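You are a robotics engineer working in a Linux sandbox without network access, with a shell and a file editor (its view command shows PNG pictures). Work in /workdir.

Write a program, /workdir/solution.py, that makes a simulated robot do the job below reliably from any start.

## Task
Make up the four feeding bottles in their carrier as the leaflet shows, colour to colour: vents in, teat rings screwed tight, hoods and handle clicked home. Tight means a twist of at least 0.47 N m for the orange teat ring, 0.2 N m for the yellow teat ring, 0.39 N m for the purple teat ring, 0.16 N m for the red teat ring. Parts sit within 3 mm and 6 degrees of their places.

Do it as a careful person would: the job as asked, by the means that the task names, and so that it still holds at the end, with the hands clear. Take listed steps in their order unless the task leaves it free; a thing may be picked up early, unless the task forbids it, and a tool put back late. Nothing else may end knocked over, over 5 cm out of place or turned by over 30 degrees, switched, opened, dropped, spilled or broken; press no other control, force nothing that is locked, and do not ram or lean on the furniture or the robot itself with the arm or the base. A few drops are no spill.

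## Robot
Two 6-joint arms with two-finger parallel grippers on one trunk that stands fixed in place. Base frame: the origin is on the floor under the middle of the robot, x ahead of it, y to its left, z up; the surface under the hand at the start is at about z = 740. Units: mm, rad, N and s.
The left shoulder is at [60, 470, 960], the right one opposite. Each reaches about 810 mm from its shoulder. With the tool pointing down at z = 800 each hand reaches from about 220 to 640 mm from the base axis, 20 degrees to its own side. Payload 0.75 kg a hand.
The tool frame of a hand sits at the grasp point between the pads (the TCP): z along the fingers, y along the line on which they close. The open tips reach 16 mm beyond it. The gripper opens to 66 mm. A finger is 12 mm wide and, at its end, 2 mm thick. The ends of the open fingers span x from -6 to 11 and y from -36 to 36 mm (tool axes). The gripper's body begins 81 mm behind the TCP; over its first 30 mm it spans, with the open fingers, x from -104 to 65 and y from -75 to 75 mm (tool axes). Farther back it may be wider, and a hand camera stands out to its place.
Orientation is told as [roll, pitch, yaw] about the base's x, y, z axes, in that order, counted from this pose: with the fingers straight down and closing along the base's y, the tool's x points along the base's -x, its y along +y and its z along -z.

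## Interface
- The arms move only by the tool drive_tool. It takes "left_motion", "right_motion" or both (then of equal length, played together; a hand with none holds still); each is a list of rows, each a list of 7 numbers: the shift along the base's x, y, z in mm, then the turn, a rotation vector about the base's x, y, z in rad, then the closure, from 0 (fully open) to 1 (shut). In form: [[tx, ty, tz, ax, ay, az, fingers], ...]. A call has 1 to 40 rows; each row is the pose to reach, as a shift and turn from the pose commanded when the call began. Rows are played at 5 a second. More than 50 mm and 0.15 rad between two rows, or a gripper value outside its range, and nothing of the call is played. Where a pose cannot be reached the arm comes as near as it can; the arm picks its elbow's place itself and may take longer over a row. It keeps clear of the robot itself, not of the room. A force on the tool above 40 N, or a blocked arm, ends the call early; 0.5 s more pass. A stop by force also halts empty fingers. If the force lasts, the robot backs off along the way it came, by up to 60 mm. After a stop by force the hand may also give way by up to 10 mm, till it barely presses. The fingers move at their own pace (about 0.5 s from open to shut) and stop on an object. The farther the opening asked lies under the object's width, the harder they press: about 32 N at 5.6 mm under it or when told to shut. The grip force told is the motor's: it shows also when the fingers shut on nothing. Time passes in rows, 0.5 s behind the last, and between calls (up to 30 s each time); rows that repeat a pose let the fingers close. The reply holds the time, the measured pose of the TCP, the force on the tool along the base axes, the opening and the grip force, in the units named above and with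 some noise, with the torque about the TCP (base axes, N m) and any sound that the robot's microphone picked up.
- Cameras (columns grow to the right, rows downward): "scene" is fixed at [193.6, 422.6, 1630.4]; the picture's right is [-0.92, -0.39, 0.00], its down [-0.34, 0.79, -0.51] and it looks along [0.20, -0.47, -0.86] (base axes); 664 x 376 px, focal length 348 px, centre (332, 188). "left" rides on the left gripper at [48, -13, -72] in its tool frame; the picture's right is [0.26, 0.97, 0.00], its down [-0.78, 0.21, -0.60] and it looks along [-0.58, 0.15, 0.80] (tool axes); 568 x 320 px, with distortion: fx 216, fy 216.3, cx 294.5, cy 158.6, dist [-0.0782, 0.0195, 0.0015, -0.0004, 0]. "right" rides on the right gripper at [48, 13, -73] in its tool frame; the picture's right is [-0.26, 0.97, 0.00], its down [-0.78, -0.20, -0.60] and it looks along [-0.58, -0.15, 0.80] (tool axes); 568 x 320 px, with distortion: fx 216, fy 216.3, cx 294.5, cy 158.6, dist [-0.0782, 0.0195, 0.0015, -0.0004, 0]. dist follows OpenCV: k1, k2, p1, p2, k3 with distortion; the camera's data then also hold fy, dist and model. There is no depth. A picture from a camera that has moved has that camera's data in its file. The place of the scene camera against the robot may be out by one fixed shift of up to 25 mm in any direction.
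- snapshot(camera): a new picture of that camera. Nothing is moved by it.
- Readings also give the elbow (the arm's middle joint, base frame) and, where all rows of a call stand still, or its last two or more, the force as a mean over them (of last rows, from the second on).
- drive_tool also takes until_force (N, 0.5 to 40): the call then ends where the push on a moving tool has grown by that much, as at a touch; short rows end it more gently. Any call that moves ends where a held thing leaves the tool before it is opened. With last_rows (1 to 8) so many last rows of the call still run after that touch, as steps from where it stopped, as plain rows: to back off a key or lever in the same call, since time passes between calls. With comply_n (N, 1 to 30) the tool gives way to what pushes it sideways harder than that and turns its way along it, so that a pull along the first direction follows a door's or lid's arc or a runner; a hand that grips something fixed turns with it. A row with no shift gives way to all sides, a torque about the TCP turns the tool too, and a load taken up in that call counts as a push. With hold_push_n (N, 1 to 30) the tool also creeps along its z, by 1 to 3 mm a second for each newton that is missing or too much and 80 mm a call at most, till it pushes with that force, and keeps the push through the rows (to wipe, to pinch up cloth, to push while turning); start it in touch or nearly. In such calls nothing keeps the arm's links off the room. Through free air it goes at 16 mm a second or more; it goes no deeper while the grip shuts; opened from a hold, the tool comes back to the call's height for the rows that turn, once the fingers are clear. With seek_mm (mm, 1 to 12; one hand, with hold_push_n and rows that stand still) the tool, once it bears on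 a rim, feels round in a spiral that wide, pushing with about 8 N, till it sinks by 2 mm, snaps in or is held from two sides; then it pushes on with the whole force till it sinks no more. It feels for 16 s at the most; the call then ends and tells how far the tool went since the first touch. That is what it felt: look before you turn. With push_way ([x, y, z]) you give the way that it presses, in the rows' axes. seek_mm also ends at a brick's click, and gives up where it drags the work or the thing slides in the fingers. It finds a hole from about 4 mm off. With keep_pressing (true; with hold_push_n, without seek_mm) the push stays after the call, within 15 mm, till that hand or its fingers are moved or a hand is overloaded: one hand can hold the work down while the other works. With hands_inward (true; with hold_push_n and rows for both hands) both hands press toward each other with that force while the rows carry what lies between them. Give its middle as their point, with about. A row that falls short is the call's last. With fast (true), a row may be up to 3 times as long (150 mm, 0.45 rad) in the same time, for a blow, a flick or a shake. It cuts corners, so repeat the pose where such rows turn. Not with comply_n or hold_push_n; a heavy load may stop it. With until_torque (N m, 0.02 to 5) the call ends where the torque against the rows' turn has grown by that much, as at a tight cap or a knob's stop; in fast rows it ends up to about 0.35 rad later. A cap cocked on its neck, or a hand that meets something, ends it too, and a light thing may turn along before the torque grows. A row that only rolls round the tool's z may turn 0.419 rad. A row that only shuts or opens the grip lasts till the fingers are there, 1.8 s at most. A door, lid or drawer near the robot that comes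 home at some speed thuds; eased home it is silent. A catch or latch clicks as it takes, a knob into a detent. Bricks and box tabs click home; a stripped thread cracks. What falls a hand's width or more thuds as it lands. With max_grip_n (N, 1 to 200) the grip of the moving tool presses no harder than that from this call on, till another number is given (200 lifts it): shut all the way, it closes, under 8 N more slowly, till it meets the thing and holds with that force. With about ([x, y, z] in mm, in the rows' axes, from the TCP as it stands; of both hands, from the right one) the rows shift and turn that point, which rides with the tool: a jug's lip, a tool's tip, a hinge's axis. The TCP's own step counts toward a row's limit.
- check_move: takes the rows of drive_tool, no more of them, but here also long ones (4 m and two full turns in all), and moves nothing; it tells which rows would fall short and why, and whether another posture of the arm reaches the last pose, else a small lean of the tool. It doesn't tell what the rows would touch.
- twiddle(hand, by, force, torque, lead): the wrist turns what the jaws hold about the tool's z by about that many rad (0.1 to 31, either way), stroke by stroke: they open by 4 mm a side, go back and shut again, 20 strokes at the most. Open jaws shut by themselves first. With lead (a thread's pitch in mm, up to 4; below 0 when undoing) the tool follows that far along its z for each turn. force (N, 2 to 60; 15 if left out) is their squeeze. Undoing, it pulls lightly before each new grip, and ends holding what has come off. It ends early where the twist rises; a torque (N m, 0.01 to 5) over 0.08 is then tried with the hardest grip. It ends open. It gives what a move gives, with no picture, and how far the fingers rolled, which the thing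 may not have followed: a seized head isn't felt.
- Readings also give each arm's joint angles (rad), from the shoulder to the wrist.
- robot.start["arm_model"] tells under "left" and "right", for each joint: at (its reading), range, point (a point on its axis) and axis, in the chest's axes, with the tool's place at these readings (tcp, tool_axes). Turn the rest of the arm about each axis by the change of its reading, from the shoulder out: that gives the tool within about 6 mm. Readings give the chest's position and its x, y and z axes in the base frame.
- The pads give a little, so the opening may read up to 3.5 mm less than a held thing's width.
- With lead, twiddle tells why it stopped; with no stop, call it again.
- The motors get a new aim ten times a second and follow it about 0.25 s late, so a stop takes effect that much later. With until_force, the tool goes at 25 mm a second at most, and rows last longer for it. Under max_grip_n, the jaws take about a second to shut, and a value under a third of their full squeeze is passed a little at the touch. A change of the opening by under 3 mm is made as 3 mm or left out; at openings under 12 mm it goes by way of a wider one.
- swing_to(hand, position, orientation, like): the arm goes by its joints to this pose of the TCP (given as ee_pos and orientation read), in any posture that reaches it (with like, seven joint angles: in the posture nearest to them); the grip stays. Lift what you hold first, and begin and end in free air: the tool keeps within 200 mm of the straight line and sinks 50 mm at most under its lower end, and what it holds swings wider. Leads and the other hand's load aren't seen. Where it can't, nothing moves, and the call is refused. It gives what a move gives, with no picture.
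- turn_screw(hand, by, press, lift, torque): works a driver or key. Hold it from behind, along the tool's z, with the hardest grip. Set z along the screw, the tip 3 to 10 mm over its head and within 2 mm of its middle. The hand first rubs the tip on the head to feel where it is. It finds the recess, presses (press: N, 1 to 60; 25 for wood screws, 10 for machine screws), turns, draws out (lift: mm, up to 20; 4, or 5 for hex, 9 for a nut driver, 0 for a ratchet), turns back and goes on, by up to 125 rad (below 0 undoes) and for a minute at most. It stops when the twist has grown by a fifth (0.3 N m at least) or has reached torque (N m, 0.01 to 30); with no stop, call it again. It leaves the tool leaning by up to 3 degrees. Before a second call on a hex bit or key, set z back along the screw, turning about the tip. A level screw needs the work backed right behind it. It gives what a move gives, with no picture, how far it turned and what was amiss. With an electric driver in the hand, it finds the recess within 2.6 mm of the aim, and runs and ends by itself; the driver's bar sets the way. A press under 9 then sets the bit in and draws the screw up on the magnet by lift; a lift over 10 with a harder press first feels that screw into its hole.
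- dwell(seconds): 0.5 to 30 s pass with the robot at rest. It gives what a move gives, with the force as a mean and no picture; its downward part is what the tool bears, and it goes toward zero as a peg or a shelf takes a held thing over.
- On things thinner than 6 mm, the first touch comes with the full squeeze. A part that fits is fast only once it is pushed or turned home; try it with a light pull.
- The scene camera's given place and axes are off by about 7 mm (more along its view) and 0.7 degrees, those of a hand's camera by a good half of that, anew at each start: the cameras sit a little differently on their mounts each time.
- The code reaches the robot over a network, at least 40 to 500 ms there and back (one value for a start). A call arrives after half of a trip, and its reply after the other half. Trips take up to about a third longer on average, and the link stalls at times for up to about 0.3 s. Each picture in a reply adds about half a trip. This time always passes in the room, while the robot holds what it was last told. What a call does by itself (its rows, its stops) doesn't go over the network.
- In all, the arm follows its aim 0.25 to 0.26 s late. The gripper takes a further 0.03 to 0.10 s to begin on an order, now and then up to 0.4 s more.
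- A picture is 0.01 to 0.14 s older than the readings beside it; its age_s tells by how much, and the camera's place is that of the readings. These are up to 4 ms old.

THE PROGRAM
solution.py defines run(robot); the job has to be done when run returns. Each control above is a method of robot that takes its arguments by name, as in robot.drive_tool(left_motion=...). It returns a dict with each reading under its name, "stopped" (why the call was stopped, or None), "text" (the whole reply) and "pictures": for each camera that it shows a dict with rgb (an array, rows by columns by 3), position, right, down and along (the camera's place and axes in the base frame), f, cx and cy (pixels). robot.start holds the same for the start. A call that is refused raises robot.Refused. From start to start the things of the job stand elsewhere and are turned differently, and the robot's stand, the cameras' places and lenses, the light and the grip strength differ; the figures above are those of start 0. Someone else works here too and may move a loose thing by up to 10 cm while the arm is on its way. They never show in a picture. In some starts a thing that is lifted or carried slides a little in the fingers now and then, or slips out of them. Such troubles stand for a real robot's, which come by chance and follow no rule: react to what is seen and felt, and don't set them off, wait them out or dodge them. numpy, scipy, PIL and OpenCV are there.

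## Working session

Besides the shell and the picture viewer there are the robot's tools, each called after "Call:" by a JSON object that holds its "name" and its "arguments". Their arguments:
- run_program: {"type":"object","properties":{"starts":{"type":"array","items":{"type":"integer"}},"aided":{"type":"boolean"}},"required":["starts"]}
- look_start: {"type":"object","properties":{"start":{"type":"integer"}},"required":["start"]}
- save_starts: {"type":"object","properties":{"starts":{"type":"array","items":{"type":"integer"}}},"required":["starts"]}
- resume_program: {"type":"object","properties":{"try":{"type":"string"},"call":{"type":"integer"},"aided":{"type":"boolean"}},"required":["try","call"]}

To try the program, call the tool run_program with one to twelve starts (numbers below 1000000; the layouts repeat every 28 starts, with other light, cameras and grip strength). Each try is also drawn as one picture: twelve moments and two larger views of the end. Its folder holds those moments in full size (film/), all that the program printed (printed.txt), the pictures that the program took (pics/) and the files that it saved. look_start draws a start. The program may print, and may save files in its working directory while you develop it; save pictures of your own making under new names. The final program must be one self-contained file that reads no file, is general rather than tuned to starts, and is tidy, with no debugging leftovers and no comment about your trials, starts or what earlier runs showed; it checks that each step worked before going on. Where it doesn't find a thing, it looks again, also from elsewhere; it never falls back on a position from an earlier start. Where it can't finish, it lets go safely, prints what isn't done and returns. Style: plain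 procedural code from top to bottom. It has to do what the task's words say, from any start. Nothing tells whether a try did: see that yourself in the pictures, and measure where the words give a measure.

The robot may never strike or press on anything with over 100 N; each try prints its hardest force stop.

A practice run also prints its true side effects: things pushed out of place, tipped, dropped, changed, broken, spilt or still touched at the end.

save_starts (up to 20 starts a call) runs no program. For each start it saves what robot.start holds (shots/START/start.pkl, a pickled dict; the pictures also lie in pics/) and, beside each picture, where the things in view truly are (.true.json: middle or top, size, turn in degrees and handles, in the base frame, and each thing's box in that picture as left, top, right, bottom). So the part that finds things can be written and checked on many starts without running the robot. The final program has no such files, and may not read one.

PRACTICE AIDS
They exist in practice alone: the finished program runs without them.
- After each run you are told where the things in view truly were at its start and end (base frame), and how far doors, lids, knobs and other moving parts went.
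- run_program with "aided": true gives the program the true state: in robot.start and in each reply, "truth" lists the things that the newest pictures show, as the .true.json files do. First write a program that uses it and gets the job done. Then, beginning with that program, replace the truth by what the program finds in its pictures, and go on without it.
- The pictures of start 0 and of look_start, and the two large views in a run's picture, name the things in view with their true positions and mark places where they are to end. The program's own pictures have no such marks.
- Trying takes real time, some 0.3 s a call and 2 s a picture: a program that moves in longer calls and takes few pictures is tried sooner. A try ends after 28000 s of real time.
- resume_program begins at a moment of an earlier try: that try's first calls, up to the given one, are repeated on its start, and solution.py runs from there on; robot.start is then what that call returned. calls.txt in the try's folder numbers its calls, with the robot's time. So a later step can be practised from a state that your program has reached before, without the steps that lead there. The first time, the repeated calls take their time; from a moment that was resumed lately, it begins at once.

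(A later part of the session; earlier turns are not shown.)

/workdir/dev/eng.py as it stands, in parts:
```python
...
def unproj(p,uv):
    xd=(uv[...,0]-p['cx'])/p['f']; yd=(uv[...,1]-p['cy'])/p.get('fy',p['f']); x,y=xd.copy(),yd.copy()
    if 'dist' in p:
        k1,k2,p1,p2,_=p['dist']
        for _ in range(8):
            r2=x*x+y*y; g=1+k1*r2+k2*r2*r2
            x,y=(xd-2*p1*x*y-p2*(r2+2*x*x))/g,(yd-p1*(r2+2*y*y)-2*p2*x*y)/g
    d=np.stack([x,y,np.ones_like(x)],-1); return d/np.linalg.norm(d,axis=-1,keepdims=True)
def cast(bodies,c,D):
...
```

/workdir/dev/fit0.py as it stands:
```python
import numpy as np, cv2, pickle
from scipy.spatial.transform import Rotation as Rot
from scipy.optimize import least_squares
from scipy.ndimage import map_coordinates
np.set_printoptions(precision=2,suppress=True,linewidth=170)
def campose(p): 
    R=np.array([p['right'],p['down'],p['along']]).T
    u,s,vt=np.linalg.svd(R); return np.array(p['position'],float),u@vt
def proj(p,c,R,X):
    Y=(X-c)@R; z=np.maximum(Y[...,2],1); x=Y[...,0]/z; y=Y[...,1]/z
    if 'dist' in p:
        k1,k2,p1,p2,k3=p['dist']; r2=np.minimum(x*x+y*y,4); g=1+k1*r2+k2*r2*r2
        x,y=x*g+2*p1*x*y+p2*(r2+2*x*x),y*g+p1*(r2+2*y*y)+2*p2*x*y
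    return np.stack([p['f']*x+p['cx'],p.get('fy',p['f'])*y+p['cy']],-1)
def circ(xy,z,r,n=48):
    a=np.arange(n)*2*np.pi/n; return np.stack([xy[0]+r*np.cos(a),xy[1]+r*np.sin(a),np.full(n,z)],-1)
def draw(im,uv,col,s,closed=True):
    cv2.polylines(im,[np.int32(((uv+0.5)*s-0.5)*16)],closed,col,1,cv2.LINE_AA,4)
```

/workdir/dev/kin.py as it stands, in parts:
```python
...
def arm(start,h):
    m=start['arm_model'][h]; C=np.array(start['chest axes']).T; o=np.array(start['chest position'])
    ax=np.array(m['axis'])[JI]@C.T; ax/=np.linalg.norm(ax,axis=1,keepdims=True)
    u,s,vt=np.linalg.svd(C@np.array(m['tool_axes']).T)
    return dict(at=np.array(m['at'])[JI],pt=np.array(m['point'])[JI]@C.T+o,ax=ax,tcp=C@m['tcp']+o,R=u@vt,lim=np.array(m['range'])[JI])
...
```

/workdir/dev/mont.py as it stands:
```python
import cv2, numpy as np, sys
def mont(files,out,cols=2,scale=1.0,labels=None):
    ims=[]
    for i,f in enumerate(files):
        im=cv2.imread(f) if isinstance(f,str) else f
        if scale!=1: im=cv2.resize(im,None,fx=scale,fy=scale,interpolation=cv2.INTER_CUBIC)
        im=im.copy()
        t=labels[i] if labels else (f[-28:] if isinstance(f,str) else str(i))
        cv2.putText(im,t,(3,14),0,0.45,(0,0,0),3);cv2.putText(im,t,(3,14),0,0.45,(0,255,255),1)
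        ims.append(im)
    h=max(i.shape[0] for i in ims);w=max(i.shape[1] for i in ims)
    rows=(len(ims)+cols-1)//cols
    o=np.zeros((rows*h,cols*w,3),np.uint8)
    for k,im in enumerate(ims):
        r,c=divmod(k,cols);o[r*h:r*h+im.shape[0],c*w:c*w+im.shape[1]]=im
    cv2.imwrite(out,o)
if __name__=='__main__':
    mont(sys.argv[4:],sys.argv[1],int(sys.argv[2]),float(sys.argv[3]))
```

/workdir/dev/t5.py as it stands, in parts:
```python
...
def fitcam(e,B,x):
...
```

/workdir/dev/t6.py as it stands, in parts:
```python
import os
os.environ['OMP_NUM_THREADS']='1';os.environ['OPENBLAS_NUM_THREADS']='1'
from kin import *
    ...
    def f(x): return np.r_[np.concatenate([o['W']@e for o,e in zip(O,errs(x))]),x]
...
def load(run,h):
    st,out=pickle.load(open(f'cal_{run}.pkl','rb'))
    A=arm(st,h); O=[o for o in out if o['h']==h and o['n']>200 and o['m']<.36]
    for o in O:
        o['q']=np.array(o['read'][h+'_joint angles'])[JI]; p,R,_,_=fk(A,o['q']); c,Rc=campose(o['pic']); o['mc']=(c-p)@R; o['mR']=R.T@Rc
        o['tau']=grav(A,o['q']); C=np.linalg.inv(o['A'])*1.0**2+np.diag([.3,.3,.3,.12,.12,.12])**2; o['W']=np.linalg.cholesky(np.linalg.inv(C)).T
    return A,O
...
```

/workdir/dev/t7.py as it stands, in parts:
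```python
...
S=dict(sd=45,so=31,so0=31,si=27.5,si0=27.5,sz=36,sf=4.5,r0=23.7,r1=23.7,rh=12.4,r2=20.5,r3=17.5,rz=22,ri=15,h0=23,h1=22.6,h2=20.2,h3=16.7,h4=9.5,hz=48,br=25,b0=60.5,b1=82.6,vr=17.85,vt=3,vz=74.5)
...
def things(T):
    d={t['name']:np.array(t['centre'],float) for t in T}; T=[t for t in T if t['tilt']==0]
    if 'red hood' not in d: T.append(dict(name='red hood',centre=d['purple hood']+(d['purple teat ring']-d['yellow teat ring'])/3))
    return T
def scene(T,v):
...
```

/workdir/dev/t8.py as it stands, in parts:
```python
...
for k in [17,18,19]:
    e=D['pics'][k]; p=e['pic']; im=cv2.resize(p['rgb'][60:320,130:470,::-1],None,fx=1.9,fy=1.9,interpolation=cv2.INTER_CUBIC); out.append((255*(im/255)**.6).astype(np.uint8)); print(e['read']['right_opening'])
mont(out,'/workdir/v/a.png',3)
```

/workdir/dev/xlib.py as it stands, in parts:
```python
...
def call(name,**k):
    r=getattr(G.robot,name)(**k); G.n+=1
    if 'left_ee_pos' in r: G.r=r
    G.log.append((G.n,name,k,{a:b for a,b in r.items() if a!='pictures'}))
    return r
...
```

View /workdir/v/a.png

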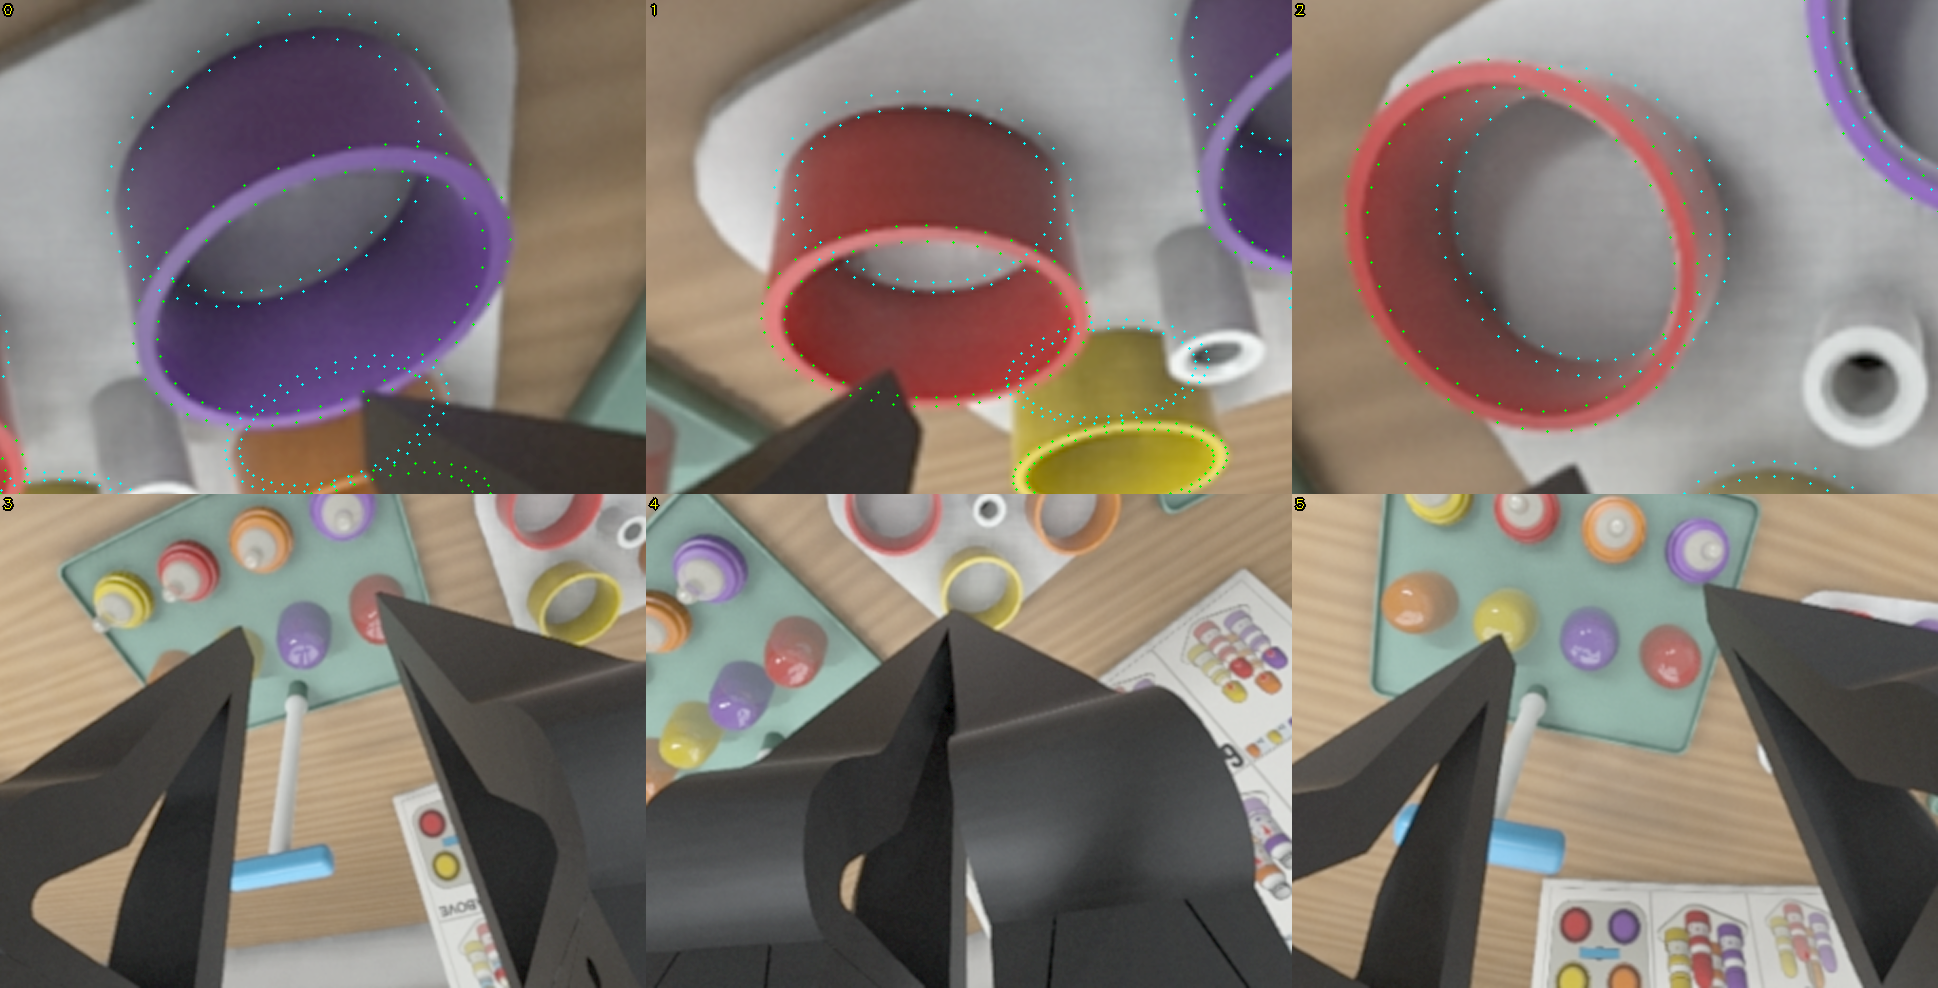

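```bash
cd /workdir/dev; cat > t9.py <<'E'
import os
os.environ['OMP_NUM_THREADS']='1';os.environ['OPENBLAS_NUM_THREADS']='1'
from eng import *
from kin import *
from mont import mont
R0=np.diag([-1.,1,-1]); rv=lambda v:Rot.from_rotvec(v).as_matrix()
items=[]; mounts={'left':[],'right':[]}
for s in range(28):
    d=pickle.load(open(f'/workdir/shots/{s}/start.pkl','rb'))
    for h in('left','right'):
        A=arm(d,h); c,R=campose(d['pictures'][h]); mounts[h].append(np.r_[(c-A['tcp'])@A['R'],Rot.from_matrix(A['R'].T@R).as_rotvec()])
        items.append(((s,h),d['pictures'][h],d[h+'_opening']))
np.set_printoptions(precision=4)
for h in mounts: print(h,np.mean(mounts[h],0),np.std(mounts[h],0)); mounts[h]=np.mean(mounts[h],0)
np.set_printoptions(precision=2)
for s in(25,3,26):
    D=pickle.load(open(f'/workdir/runs/006_start{s}/log.pkl','rb'))
    for h in('left','right'):
        for lo,hi in((45,55),(60,70)):
            items+=[((s,h),e['pic'],e['read'][h+'_opening']) for e in D['pics'] if e['cam']==h and lo<e['read'][h+'_opening']<hi][:2]
keys=sorted(set(i[0] for i in items))
def fpts(v,op,sg):
    xa,ta,za,xb,zb,xc,tc,xd,td=v
    A=np.array([xa,ta,za]);B=np.array([-xb,0,zb]);C=np.array([xc,tc,-12]);Dd=np.array([-xd,td,-30]);A0=np.array([xa,0,za])
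    X=[];Tg=[]
    for a,b,t in[(C,A,np.linspace(0,.9,14)),(A0,B,np.linspace(.25,.75,4)),(B,Dd,np.linspace(.08,1,16))]:
        X.append(a+t[:,None]*(b-a)); Tg.append(np.tile(b-a,(len(t),1)))
    X=np.concatenate(X);Tg=np.concatenate(Tg); X[:,1]+=op/2
    return X*[1,sg,1],Tg*[1,sg,1]
def cam(h,x): m=mounts[h]; return m[:3]+x[:3],rv(np.radians(x[3:]))@rv(m[3:])
def meas(p,h,x,v,op,L):
    g=cv2.GaussianBlur(p['rgb'].max(-1).astype(np.float32),(0,0),.6); o=[]
    for sg in(-1,1):
        X,Tg=fpts(v,op,sg); c,R=cam(h,x); uv=proj(p,c,R,X); t=proj(p,c,R,X+1e-3*Tg)-uv; n=np.c_[t[:,1],-t[:,0]]*-sg; n/=np.linalg.norm(n,axis=1,keepdims=True)
        s=np.arange(-L-3,L+3.01,.5); P=uv[:,None]+s[None,:,None]*n[:,None]; F=map_coordinates(g,[P[...,1],P[...,0]],order=1,mode='nearest')
        ix=np.arange(6,len(s)-6); d=F[:,ix+1]-F[:,ix-1]; sc=d/(10+F[:,ix-4])*np.exp(-.5*(s[ix]/L)**2); j=ix[sc.argmax(1)]; ar=np.arange(len(j))
        a,b=F[ar,j-4],F[ar,j+5]; seg=np.stack([(b-F[ar,j+u])/(b-a+1e-6) for u in range(-4,6)],1); off=s[j]-2+.5*(np.clip(seg,0,1).sum(1)-.5)
        o.append((uv+off[:,None]*n,n,(b-a>25)*1.))
    return o
def res(p,h,x,v,op,M): return np.concatenate([((proj(p,*cam(h,x),fpts(v,op,sg)[0])-uv)*n).sum(1)*k for sg,(uv,n,k) in zip((-1,1),M)])
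v=np.array([4,1.5,16,4,16,12,9,18,0.]); v0=v.copy(); X=np.zeros((len(keys),6)); nv=len(v)
for L in[14,14,12,10,8,6,4,3,2,2]:
    MM=[meas(p,k[1],X[keys.index(k)],v,op,L) for k,p,op in items]
    for _ in range(2):
        A=np.zeros((nv+X.size,)*2);g=np.zeros(len(A));rs=[]
        for (k,p,op),M in zip(items,MM):
            i=keys.index(k); r=res(p,k[1],X[i],v,op,M); rs.append(r)
            J=np.array([res(p,k[1],X[i],v+1e-3*e,op,M)-r for e in np.eye(nv)]+[res(p,k[1],X[i]+1e-3*e,v,op,M)-r for e in np.eye(6)]).T/1e-3
            w=2/(1+(r/(L*.25))**2); ii=np.r_[:nv,nv+6*i:nv+6*i+6]; A[np.ix_(ii,ii)]+=J.T@(J*w[:,None]); g[ii]+=J.T@(w*r)
        pw=np.r_[np.full(nv-1,.02),100,np.tile(1/np.array([2.5,2.5,2.5,.3,.3,.3])**2,len(keys))]; x=np.r_[v-v0,X.ravel()]
        d=-np.linalg.solve(A+np.diag(pw),g+pw*x); v+=d[:nv]; X+=d[nv:].reshape(-1,6)
print(v); print(X.mean(0),X.std(0)); print(np.sort([np.median(abs(r[r!=0])) for r in rs])[::5]); print(np.median(rs,0))
for s in(25,3,26):
    for h in('left','right'): print(s,h,X[keys.index((s,h))])
out=[]
for j in[0,1,14,15,56,60]:
    k,p,op=items[j]; s=3; im=cv2.resize(p['rgb'][...,::-1],None,fx=s,fy=s,interpolation=cv2.INTER_CUBIC); im=(255*(im/255)**.6).astype(np.uint8)
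    for sg in(-1,1):
        for a in proj(p,*cam(k[1],X[keys.index(k)]),fpts(v,op,sg)[0]): cv2.circle(im,tuple(np.int32((a+.5)*s-.5)),2,(0,255,0),-1)
    out.append(cv2.resize(im[180:780,400:1400],None,fx=.6,fy=.6,interpolation=cv2.INTER_AREA))
mont(out,'/workdir/v/a.png',3); pickle.dump((v,keys,X,mounts),open('t9.pkl','wb'))
E
python3 t9.py
```

```text
left [ 48.2219 -12.6024 -72.2846  -0.5438  -0.4185   1.2641] [0.3965 0.3653 0.1697 0.0009 0.0008 0.0007]
right [ 48.195   12.9811 -72.2787  -0.4483  -0.5823   1.759 ] [0.3176 0.2621 0.1448 0.001  0.0009 0.0007]
[ 8.63 -0.54 15.89  1.9  15.86 14.91  9.39 13.34  1.92]
[-0.03  0.16 -0.92 -0.03 -0.01  0.01] [3.31 2.63 4.09 0.51 0.16 0.22]
[0.08 0.1  0.12 0.13 0.13 0.14 0.15 0.15 0.15 0.16 0.16 0.17 0.18 0.2  0.22 0.27]
[ 0.02  0.   -0.01  0.01 -0.03 -0.02 -0.01 -0.03 -0.05 -0.03 -0.01 -0.05  0.01  0.12 -0.03 -0.04 -0.02 -0.07 -0.06 -0.07  0.01 -0.02  0.01 -0.   -0.02 -0.03 -0.01 -0.01
 -0.03 -0.02  0.01  0.09  0.12  0.07 -0.01  0.    0.    0.   -0.02 -0.03  0.   -0.02 -0.04 -0.05 -0.04 -0.04 -0.01  0.12 -0.05 -0.01 -0.03 -0.07 -0.06 -0.05 -0.04 -0.02
 -0.09 -0.05 -0.04 -0.02 -0.02  0.    0.    0.02  0.04  0.    0.15  0.21]
25 left [ 0.82  3.16 -6.3   0.37  0.12 -0.03]
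25 right [ 1.68 -1.36 -0.58 -0.68  0.24 -0.2 ]
3 left [-0.71  3.84  0.07  0.3   0.18  0.25]
3 right [ 2.4   0.99 -3.02 -0.75  0.23 -0.27]
26 left [ 6.51  0.79 -6.52  0.62  0.19  0.19]
26 right [-6.13 -3.86  2.35 -0.5  -0.02 -0.34]
```

View /workdir/v/a.png

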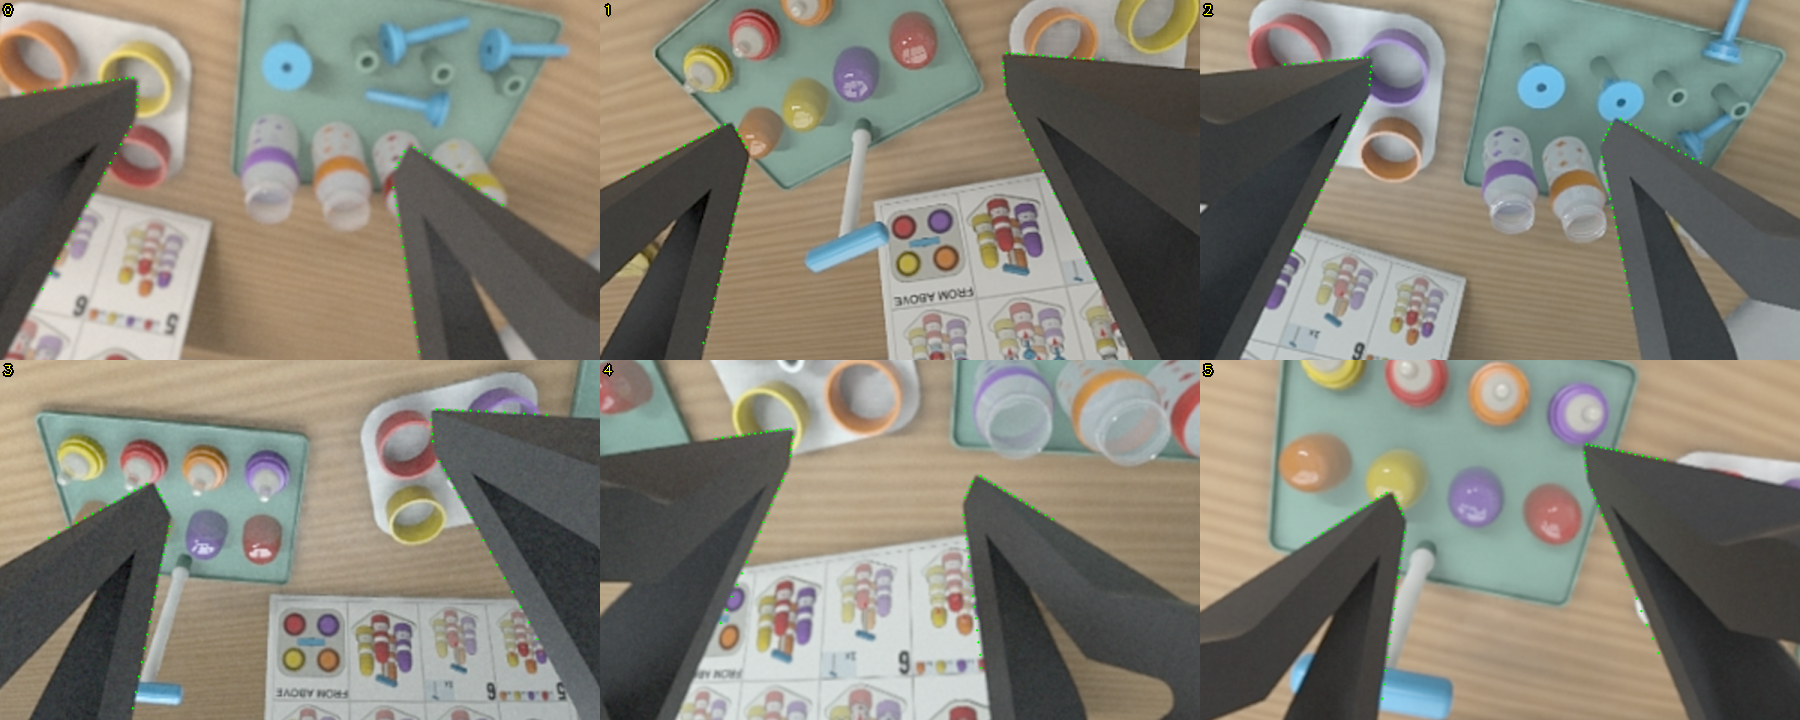

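```bash
cd /workdir/dev; python3 - <<'E'
s=open('t9.py').read()
s=s.replace("def fpts(v,op,sg):\n    xa,ta,za,xb,zb,xc,tc,xd,td=v\n    A=np.array([xa,ta,za]);B=np.array([-xb,0,zb]);C=np.array([xc,tc,-12]);Dd=np.array([-xd,td,-30]);A0=np.array([xa,0,za])",
"def fpts(v,op,sg,h):\n    xa,ta,za,xb,tb,xc,tc,xd,td=v[:9]+v[9:]*(1 if (sg>0)==(h=='right') else -1)\n    A=np.array([xa,ta,za]);B=np.array([-xb,tb,za]);C=np.array([xc,tc,-12]);Dd=np.array([-xd,td,-30]);A0=np.array([xa,tb,za])")
s=s.replace("fpts(v,op,sg);","fpts(v,op,sg,h);").replace("fpts(v,op,sg)[0])-uv","fpts(v,op,sg,h)[0])-uv").replace("fpts(v,op,sg)[0]): cv2","fpts(v,op,sg,k[1])[0]): cv2")
s=s.replace("v=np.array([4,1.5,16,4,16,12,9,18,0.])","v=np.r_[8.6,0,16,1.9,0,15,9.4,13.3,1,np.zeros(9)]").replace("np.full(nv-1,.02),100","np.full(9,.02),np.full(9,.3)").replace("[2.5,2.5,2.5,.3,.3,.3]","[3.3,2.7,4,.25,.25,.25]")
s=s.replace("mounts[h].append(np.r_[(c-A['tcp'])@A['R'],Rot.from_matrix(A['R'].T@R).as_rotvec()])","Rt=Rot.from_euler('xyz',d[h+'_orientation']).as_matrix()@R0; mounts[h].append(np.r_[(c-d[h+'_ee_pos'])@Rt,Rot.from_matrix(Rt.T@R).as_rotvec()])")
s=s.replace("print(np.median(rs,0))","print([X[[k[1]==h for k in keys]].mean(0) for h in mounts])")
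open('t9.py','w').write(s)
E
python3 t9.py; python3 - <<'E'
import pickle,numpy as np
from fit0 import *
D=pickle.load(open('/workdir/runs/006_start25/log.pkl','rb'))
R0=np.diag([-1.,1,-1]); np.set_printoptions(precision=4)
for h in('left','right'):
    m=[]
    for e in D['pics']:
        if e['cam']==h:
            c,R=campose(e['pic']); Rt=Rot.from_euler('xyz',e['read'][h+'_orientation']).as_matrix()@R0; m.append(np.r_[(c-e['read'][h+'_ee_pos'])@Rt,Rot.from_matrix(Rt.T@R).as_rotvec()])
    print(h,np.mean(m,0),np.std(m,0))
print([k for n,name,a,r in D['log'] if name=='snapshot' for k in r][:8])
E
```

```text
left [ 48.2387 -12.6571 -72.2517  -0.5439  -0.4185   1.2641] [0.4584 0.433  0.1609 0.0014 0.0009 0.0009]
right [ 48.2557  12.9632 -72.2529  -0.4485  -0.5826   1.7588] [0.3253 0.3006 0.1497 0.0012 0.0014 0.001 ]
[ 8.38  1.42 16.25  1.51 -0.23 13.99 13.84 18.44  4.52  0.03  0.56  0.08  0.05  0.54  0.05  0.43 -0.09  0.38]
[ 0.02  0.24 -0.02 -0.01 -0.    0.02] [3.5  2.42 4.32 0.16 0.11 0.19]
[0.06 0.07 0.07 0.08 0.08 0.09 0.09 0.09 0.1  0.1  0.1  0.11 0.11 0.12 0.13 0.16]
[array([ 0.06,  0.31, -0.33, -0.01, -0.01,  0.01]), array([-0.01,  0.16,  0.29, -0.01,  0.01,  0.02])]
25 left [ 1.16  1.65 -5.12 -0.25 -0.03 -0.03]
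25 right [ 2.09  0.44  0.89  0.09  0.04 -0.15]
3 left [-0.3   2.73  1.25 -0.14 -0.    0.31]
3 right [ 2.79  3.12 -1.45  0.19  0.03 -0.21]
26 left [ 7.44 -0.68 -4.92 -0.01 -0.23  0.26]
26 right [-6.57 -2.36  3.27  0.1   0.24 -0.3 ]
left [ 47.9432 -12.5475 -72.437   -0.5445  -0.418    1.2645] [0.2789 0.3035 0.259  0.0012 0.0012 0.0011]
right [ 48.0621  12.9539 -72.1938  -0.4485  -0.5814   1.7591] [0.2757 0.3353 0.2046 0.0016 0.0011 0.0013]
['stopped', 'text', 'taken', 'truth', 'stopped', 'text', 'taken', 'truth']
```

```bash
cd /workdir/dev; cat > t10.py <<'E'
import os,sys,json
os.environ['OMP_NUM_THREADS']='1';os.environ['OPENBLAS_NUM_THREADS']='1'
from eng import *
import t7
from t5 import fitcam,cam
out=[]
for s in range(int(sys.argv[1]),28,2):
    d=pickle.load(open(f'/workdir/shots/{s}/start.pkl','rb')); seen={}
    for c in['scene','left','right']:
        for t in json.load(open(f'/workdir/shots/{s}/pics/000_{c}.true.json'))['things']: seen[(t['name'],tuple(t['centre']))]=t
    T=t7.things(list(seen.values())); B=t7.scene(T,np.r_[list(t7.S.values()),np.zeros(60)])
    for h in('left','right'):
        e=dict(pic=d['pictures'][h],cam=h,read=d); best=None
        for x0 in([0,0,0,0,0,0],[0,0,0,0,0,7],[0,0,0,0,0,-7],[0,0,0,6,0,0],[0,0,0,-6,0,0],[0,0,0,0,6,0],[0,0,0,0,-6,0]):
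            r=fitcam(e,B,np.array(x0,float))
            if best is None or r[2]/(r[3]+.1)>best[2]/(best[3]+.1): best=r
            if best[3]<.25 and best[2]>150: break
        c,R=cam(e,best[0]); p=e['pic']; g=np.stack(np.meshgrid(np.arange(568.),np.arange(320.)),-1).reshape(-1,2); D=unproj(p,g)@R.T
        _,L,Bi=cast(B,c,D); out.append(dict(s=s,h=h,rgb=p['rgb'],L=L.reshape(320,568).astype(np.int8),kind=np.array([b.get('kind','') for b in B]+[''])[Bi].reshape(320,568).astype('S6'),fit=best[2:],x=best[0],G=(c+D*((740-c[2])/D[:,2])[:,None]).reshape(320,568,3).astype(np.float16)))
pickle.dump(out,open(f't10_{sys.argv[1]}.pkl','wb'))
E
(python3 t10.py 0 & python3 t10.py 1; wait); cat > t11.py <<'E'
import pickle,numpy as np,cv2
np.set_printoptions(precision=2,suppress=True,linewidth=190)
O=pickle.load(open('t10_0.pkl','rb'))+pickle.load(open('t10_1.pkl','rb'))
print([(o['s'],o['h'][0],o['fit'][0],round(float(o['fit'][1]),2)) for o in O if o['fit'][1]>.3 or o['fit'][0]<100])
X=np.array([o['x'] for o in O if o['fit'][1]<.3 and o['fit'][0]>100]); print(X.std(0),abs(X).max(0))
st={}
for o in O:
    if o['fit'][1]>.3 or o['fit'][0]<100: continue
    hsv=cv2.cvtColor(cv2.GaussianBlur(o['rgb'],(0,0),.6).astype(np.float32)/255,cv2.COLOR_RGB2HSV); hsv[...,0]=(hsv[...,0]+40)%360-40
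    dark=cv2.dilate(((hsv[...,2]<.3)&(hsv[...,1]<.35)|(hsv[...,2]<.12)).astype(np.uint8),np.ones((5,5)))>0
    for kind in(b'sock',b'ring',b'hood',b'bottle',b'vent'):
        for c in range(5):
            m=(cv2.erode(((o['L']==c)&(o['kind']==kind)).astype(np.uint8),np.ones((3,3)))>0)&~dark
            if m.sum()>60: st.setdefault((c,kind.decode()),[]).append(np.percentile(hsv[m],[10,50,90],axis=0))
    m=(o['L']<0)&~dark&(hsv[...,0]>5)&(hsv[...,0]<45)&(hsv[...,1]>.25)&(abs(o['G'][...,1])<500)&(o['G'][...,0]<600); st.setdefault((9,'wood'),[]).append(np.percentile(hsv[m],[1,50,99],axis=0))
    m=(o['L']<0)&~dark&(hsv[...,0]>90)&(hsv[...,0]<190)&(hsv[...,1]>.15); st.setdefault((9,'tray'),[]).append(np.percentile(hsv[m],[1,50,99],axis=0))
    m=(o['L']==5)&~dark
    if m.sum()>30: st.setdefault((9,'post'),[]).append(np.percentile(hsv[m],[10,50,90],axis=0))
for k,v in sorted(st.items()):
    v=np.array(v); f=lambda j:np.array([v[:,0,j].min(),np.median(v[:,0,j]),v[:,1,j].min(),np.median(v[:,1,j]),v[:,1,j].max(),np.median(v[:,2,j]),v[:,2,j].max()])
    print(k,len(v),f(0).round().astype(int),f(1),f(2)[[0,2,4]])
E
python3 t11.py
```

```text
[(2, 'l', 64, 0.14), (4, 'r', 217, 0.33), (24, 'l', 82, 0.3), (24, 'r', 364, 0.33), (7, 'r', 251, 0.3), (23, 'r', 272, 0.33)]
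[4.74 4.87 4.36 3.38 3.75 4.12] [11.26 17.67 11.68  8.88  8.17 10.13]
(0, 'bottle') 18 [-3  0 -1  2  4  3  7] [0.55 0.65 0.64 0.73 0.8  0.76 0.83] [0.3  0.35 0.71]
(0, 'hood') 42 [-5  1  1  6 14 12 19] [0.28 0.37 0.33 0.5  0.58 0.62 0.71] [0.29 0.35 0.63]
(0, 'ring') 32 [-2  1  0  2  4  3  6] [0.49 0.6  0.63 0.69 0.75 0.76 0.82] [0.22 0.31 0.71]
(0, 'sock') 41 [-6  0 -3  1  4  3  9] [0.33 0.44 0.5  0.58 0.66 0.68 0.76] [0.2  0.27 0.71]
(1, 'bottle') 32 [24 27 25 28 30 29 31] [0.57 0.7  0.65 0.79 0.86 0.85 0.89] [0.27 0.32 0.84]
(1, 'hood') 18 [22 26 24 28 31 30 36] [0.37 0.43 0.42 0.55 0.61 0.7  0.77] [0.31 0.36 0.65]
(1, 'ring') 37 [21 25 24 26 29 28 30] [0.56 0.68 0.69 0.75 0.79 0.83 0.88] [0.23 0.36 0.78]
(1, 'sock') 35 [17 21 21 23 26 25 29] [0.33 0.5  0.58 0.65 0.73 0.75 0.84] [0.28 0.37 0.59]
(2, 'bottle') 12 [47 52 49 53 56 55 57] [0.63 0.68 0.75 0.8  0.85 0.84 0.88] [0.29 0.35 0.78]
(2, 'hood') 33 [45 51 47 54 69 60 73] [0.29 0.41 0.39 0.53 0.63 0.64 0.77] [0.3  0.33 0.6 ]
(2, 'ring') 24 [45 50 46 52 56 54 58] [0.52 0.65 0.7  0.74 0.79 0.85 0.92] [0.24 0.38 0.75]
(2, 'sock') 33 [41 47 44 49 53 50 55] [0.34 0.5  0.55 0.64 0.75 0.75 0.86] [0.24 0.35 0.67]
(3, 'bottle') 36 [248 262 253 266 274 270 278] [0.33 0.46 0.45 0.52 0.58 0.55 0.59] [0.31 0.33 0.72]
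(3, 'hood') 43 [220 240 227 256 268 262 276] [0.18 0.26 0.26 0.33 0.47 0.44 0.55] [0.31 0.34 0.57]
(3, 'ring') 40 [251 262 257 265 272 266 277] [0.36 0.45 0.45 0.51 0.54 0.55 0.6 ] [0.23 0.36 0.62]
(3, 'sock') 37 [251 262 256 264 276 268 300] [0.15 0.31 0.32 0.43 0.56 0.52 0.59] [0.19 0.23 0.6 ]
(4, 'vent') 39 [198 202 199 203 205 203 206] [0.54 0.64 0.61 0.67 0.71 0.69 0.72] [0.31 0.56 1.  ]
(9, 'post') 22 [-20  47  33 105 220 166 255] [0.01 0.03 0.02 0.06 0.13 0.09 0.2 ] [0.33 0.38 0.66]
(9, 'tray') 50 [ 96 115 138 157 176 182 186] [0.16 0.17 0.2  0.28 0.33 0.36 0.44] [0.25 0.35 0.6 ]
(9, 'wood') 50 [25 29 28 32 37 37 41] [0.27 0.31 0.34 0.42 0.5  0.49 0.58] [0.15 0.4  0.71]
```

```bash
cd /workdir/dev; python3 - <<'E'
s=open('t11.py').read()
s=s.replace("    hsv=cv2.cvtColor(cv2.GaussianBlur(o['rgb'],(0,0),.6).astype(np.float32)/255,cv2.COLOR_RGB2HSV);","""    f=cv2.GaussianBlur(o['rgb'],(0,0),.6).astype(np.float32)/255; hsv=cv2.cvtColor(f,cv2.COLOR_RGB2HSV)
    m=(hsv[...,0]>22)&(hsv[...,0]<42)&(hsv[...,1]>.25)&(hsv[...,1]<.6)&(hsv[...,2]>.22); w=f[m]; w=np.median(w/w[:,:1],0)*np.median(w[:,0]); f=f*(np.array([.6,.482,.348])/w).astype(np.float32)
    hsv=cv2.cvtColor(f,cv2.COLOR_RGB2HSV); fm=hsv[250:320,30:120].reshape(-1,3); st.setdefault((9,'finger'),[]).append(np.percentile(np.r_[hsv[200:300,150:170].reshape(-1,3),hsv[290:320,440:568].reshape(-1,3)] if 0 else hsv[hsv[...,2]<.27],[10,50,90],axis=0));""")
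exec(s)
E
```

```text
[(2, 'l', 64, 0.14), (4, 'r', 217, 0.33), (24, 'l', 82, 0.3), (24, 'r', 364, 0.33), (7, 'r', 251, 0.3), (23, 'r', 272, 0.33)]
[4.74 4.87 4.36 3.38 3.75 4.12] [11.26 17.67 11.68  8.88  8.17 10.13]
(0, 'bottle') 18 [-3  0 -1  1  3  3  7] [0.57 0.64 0.67 0.72 0.79 0.76 0.81] [0.36 0.42 0.73]
(0, 'hood') 42 [-6  0  2  4 14 11 20] [0.24 0.33 0.3  0.47 0.54 0.59 0.67] [0.36 0.43 0.6 ]
(0, 'ring') 32 [-3  0  0  1  3  3  6] [0.46 0.59 0.63 0.67 0.75 0.75 0.81] [0.26 0.37 0.61]
(0, 'sock') 41 [-4 -1 -2  0  2  2  6] [0.33 0.41 0.51 0.58 0.64 0.67 0.74] [0.26 0.34 0.74]
(1, 'bottle') 32 [24 26 26 28 29 29 29] [0.6  0.67 0.68 0.79 0.86 0.84 0.88] [0.31 0.35 0.85]
(1, 'hood') 18 [23 25 27 27 30 30 33] [0.33 0.4  0.41 0.54 0.56 0.69 0.74] [0.36 0.37 0.59]
(1, 'ring') 37 [23 25 25 26 28 28 31] [0.54 0.66 0.68 0.74 0.77 0.83 0.86] [0.3  0.47 0.79]
(1, 'sock') 35 [18 20 21 22 24 25 27] [0.37 0.48 0.56 0.64 0.7  0.75 0.81] [0.33 0.45 0.71]
(2, 'bottle') 13 [50 52 52 53 54 54 55] [0.61 0.67 0.74 0.79 0.82 0.83 0.86] [0.35 0.41 0.84]
(2, 'hood') 32 [51 52 53 54 63 60 65] [0.23 0.39 0.35 0.51 0.57 0.64 0.75] [0.37 0.4  0.67]
(2, 'ring') 24 [48 50 50 51 53 53 58] [0.47 0.65 0.7  0.74 0.77 0.86 0.91] [0.29 0.48 0.69]
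(2, 'sock') 33 [43 47 48 49 51 51 52] [0.38 0.46 0.56 0.64 0.72 0.75 0.84] [0.29 0.43 0.74]
(3, 'bottle') 36 [253 261 258 264 270 268 274] [0.33 0.47 0.45 0.53 0.58 0.56 0.59] [0.32 0.33 0.72]
(3, 'hood') 43 [223 233 232 253 258 259 265] [0.23 0.26 0.28 0.36 0.42 0.45 0.54] [0.35 0.4  0.6 ]
(3, 'ring') 40 [256 259 261 263 266 265 267] [0.42 0.46 0.49 0.52 0.54 0.57 0.6 ] [0.29 0.45 0.74]
(3, 'sock') 37 [257 260 260 263 266 266 271] [0.22 0.32 0.34 0.45 0.52 0.53 0.58] [0.29 0.39 0.66]
(4, 'vent') 39 [197 203 199 204 205 205 206] [0.56 0.65 0.64 0.68 0.71 0.69 0.72] [0.36 0.69 1.13]
(9, 'finger') 50 [ 15  28  34 143 206 244 315] [0.01 0.03 0.06 0.08 0.1  0.18 0.41] [0.06 0.11 0.17]
(9, 'post') 24 [-15  50  38 196 254 217 292] [0.01 0.02 0.02 0.04 0.08 0.06 0.14] [0.34 0.44 0.72]
(9, 'tray') 50 [104 129 158 163 167 183 186] [0.16 0.17 0.26 0.28 0.3  0.36 0.42] [0.25 0.45 0.61]
(9, 'wood') 50 [23 29 31 32 32 36 40] [0.26 0.3  0.37 0.41 0.42 0.47 0.53] [0.32 0.57 0.69]
```

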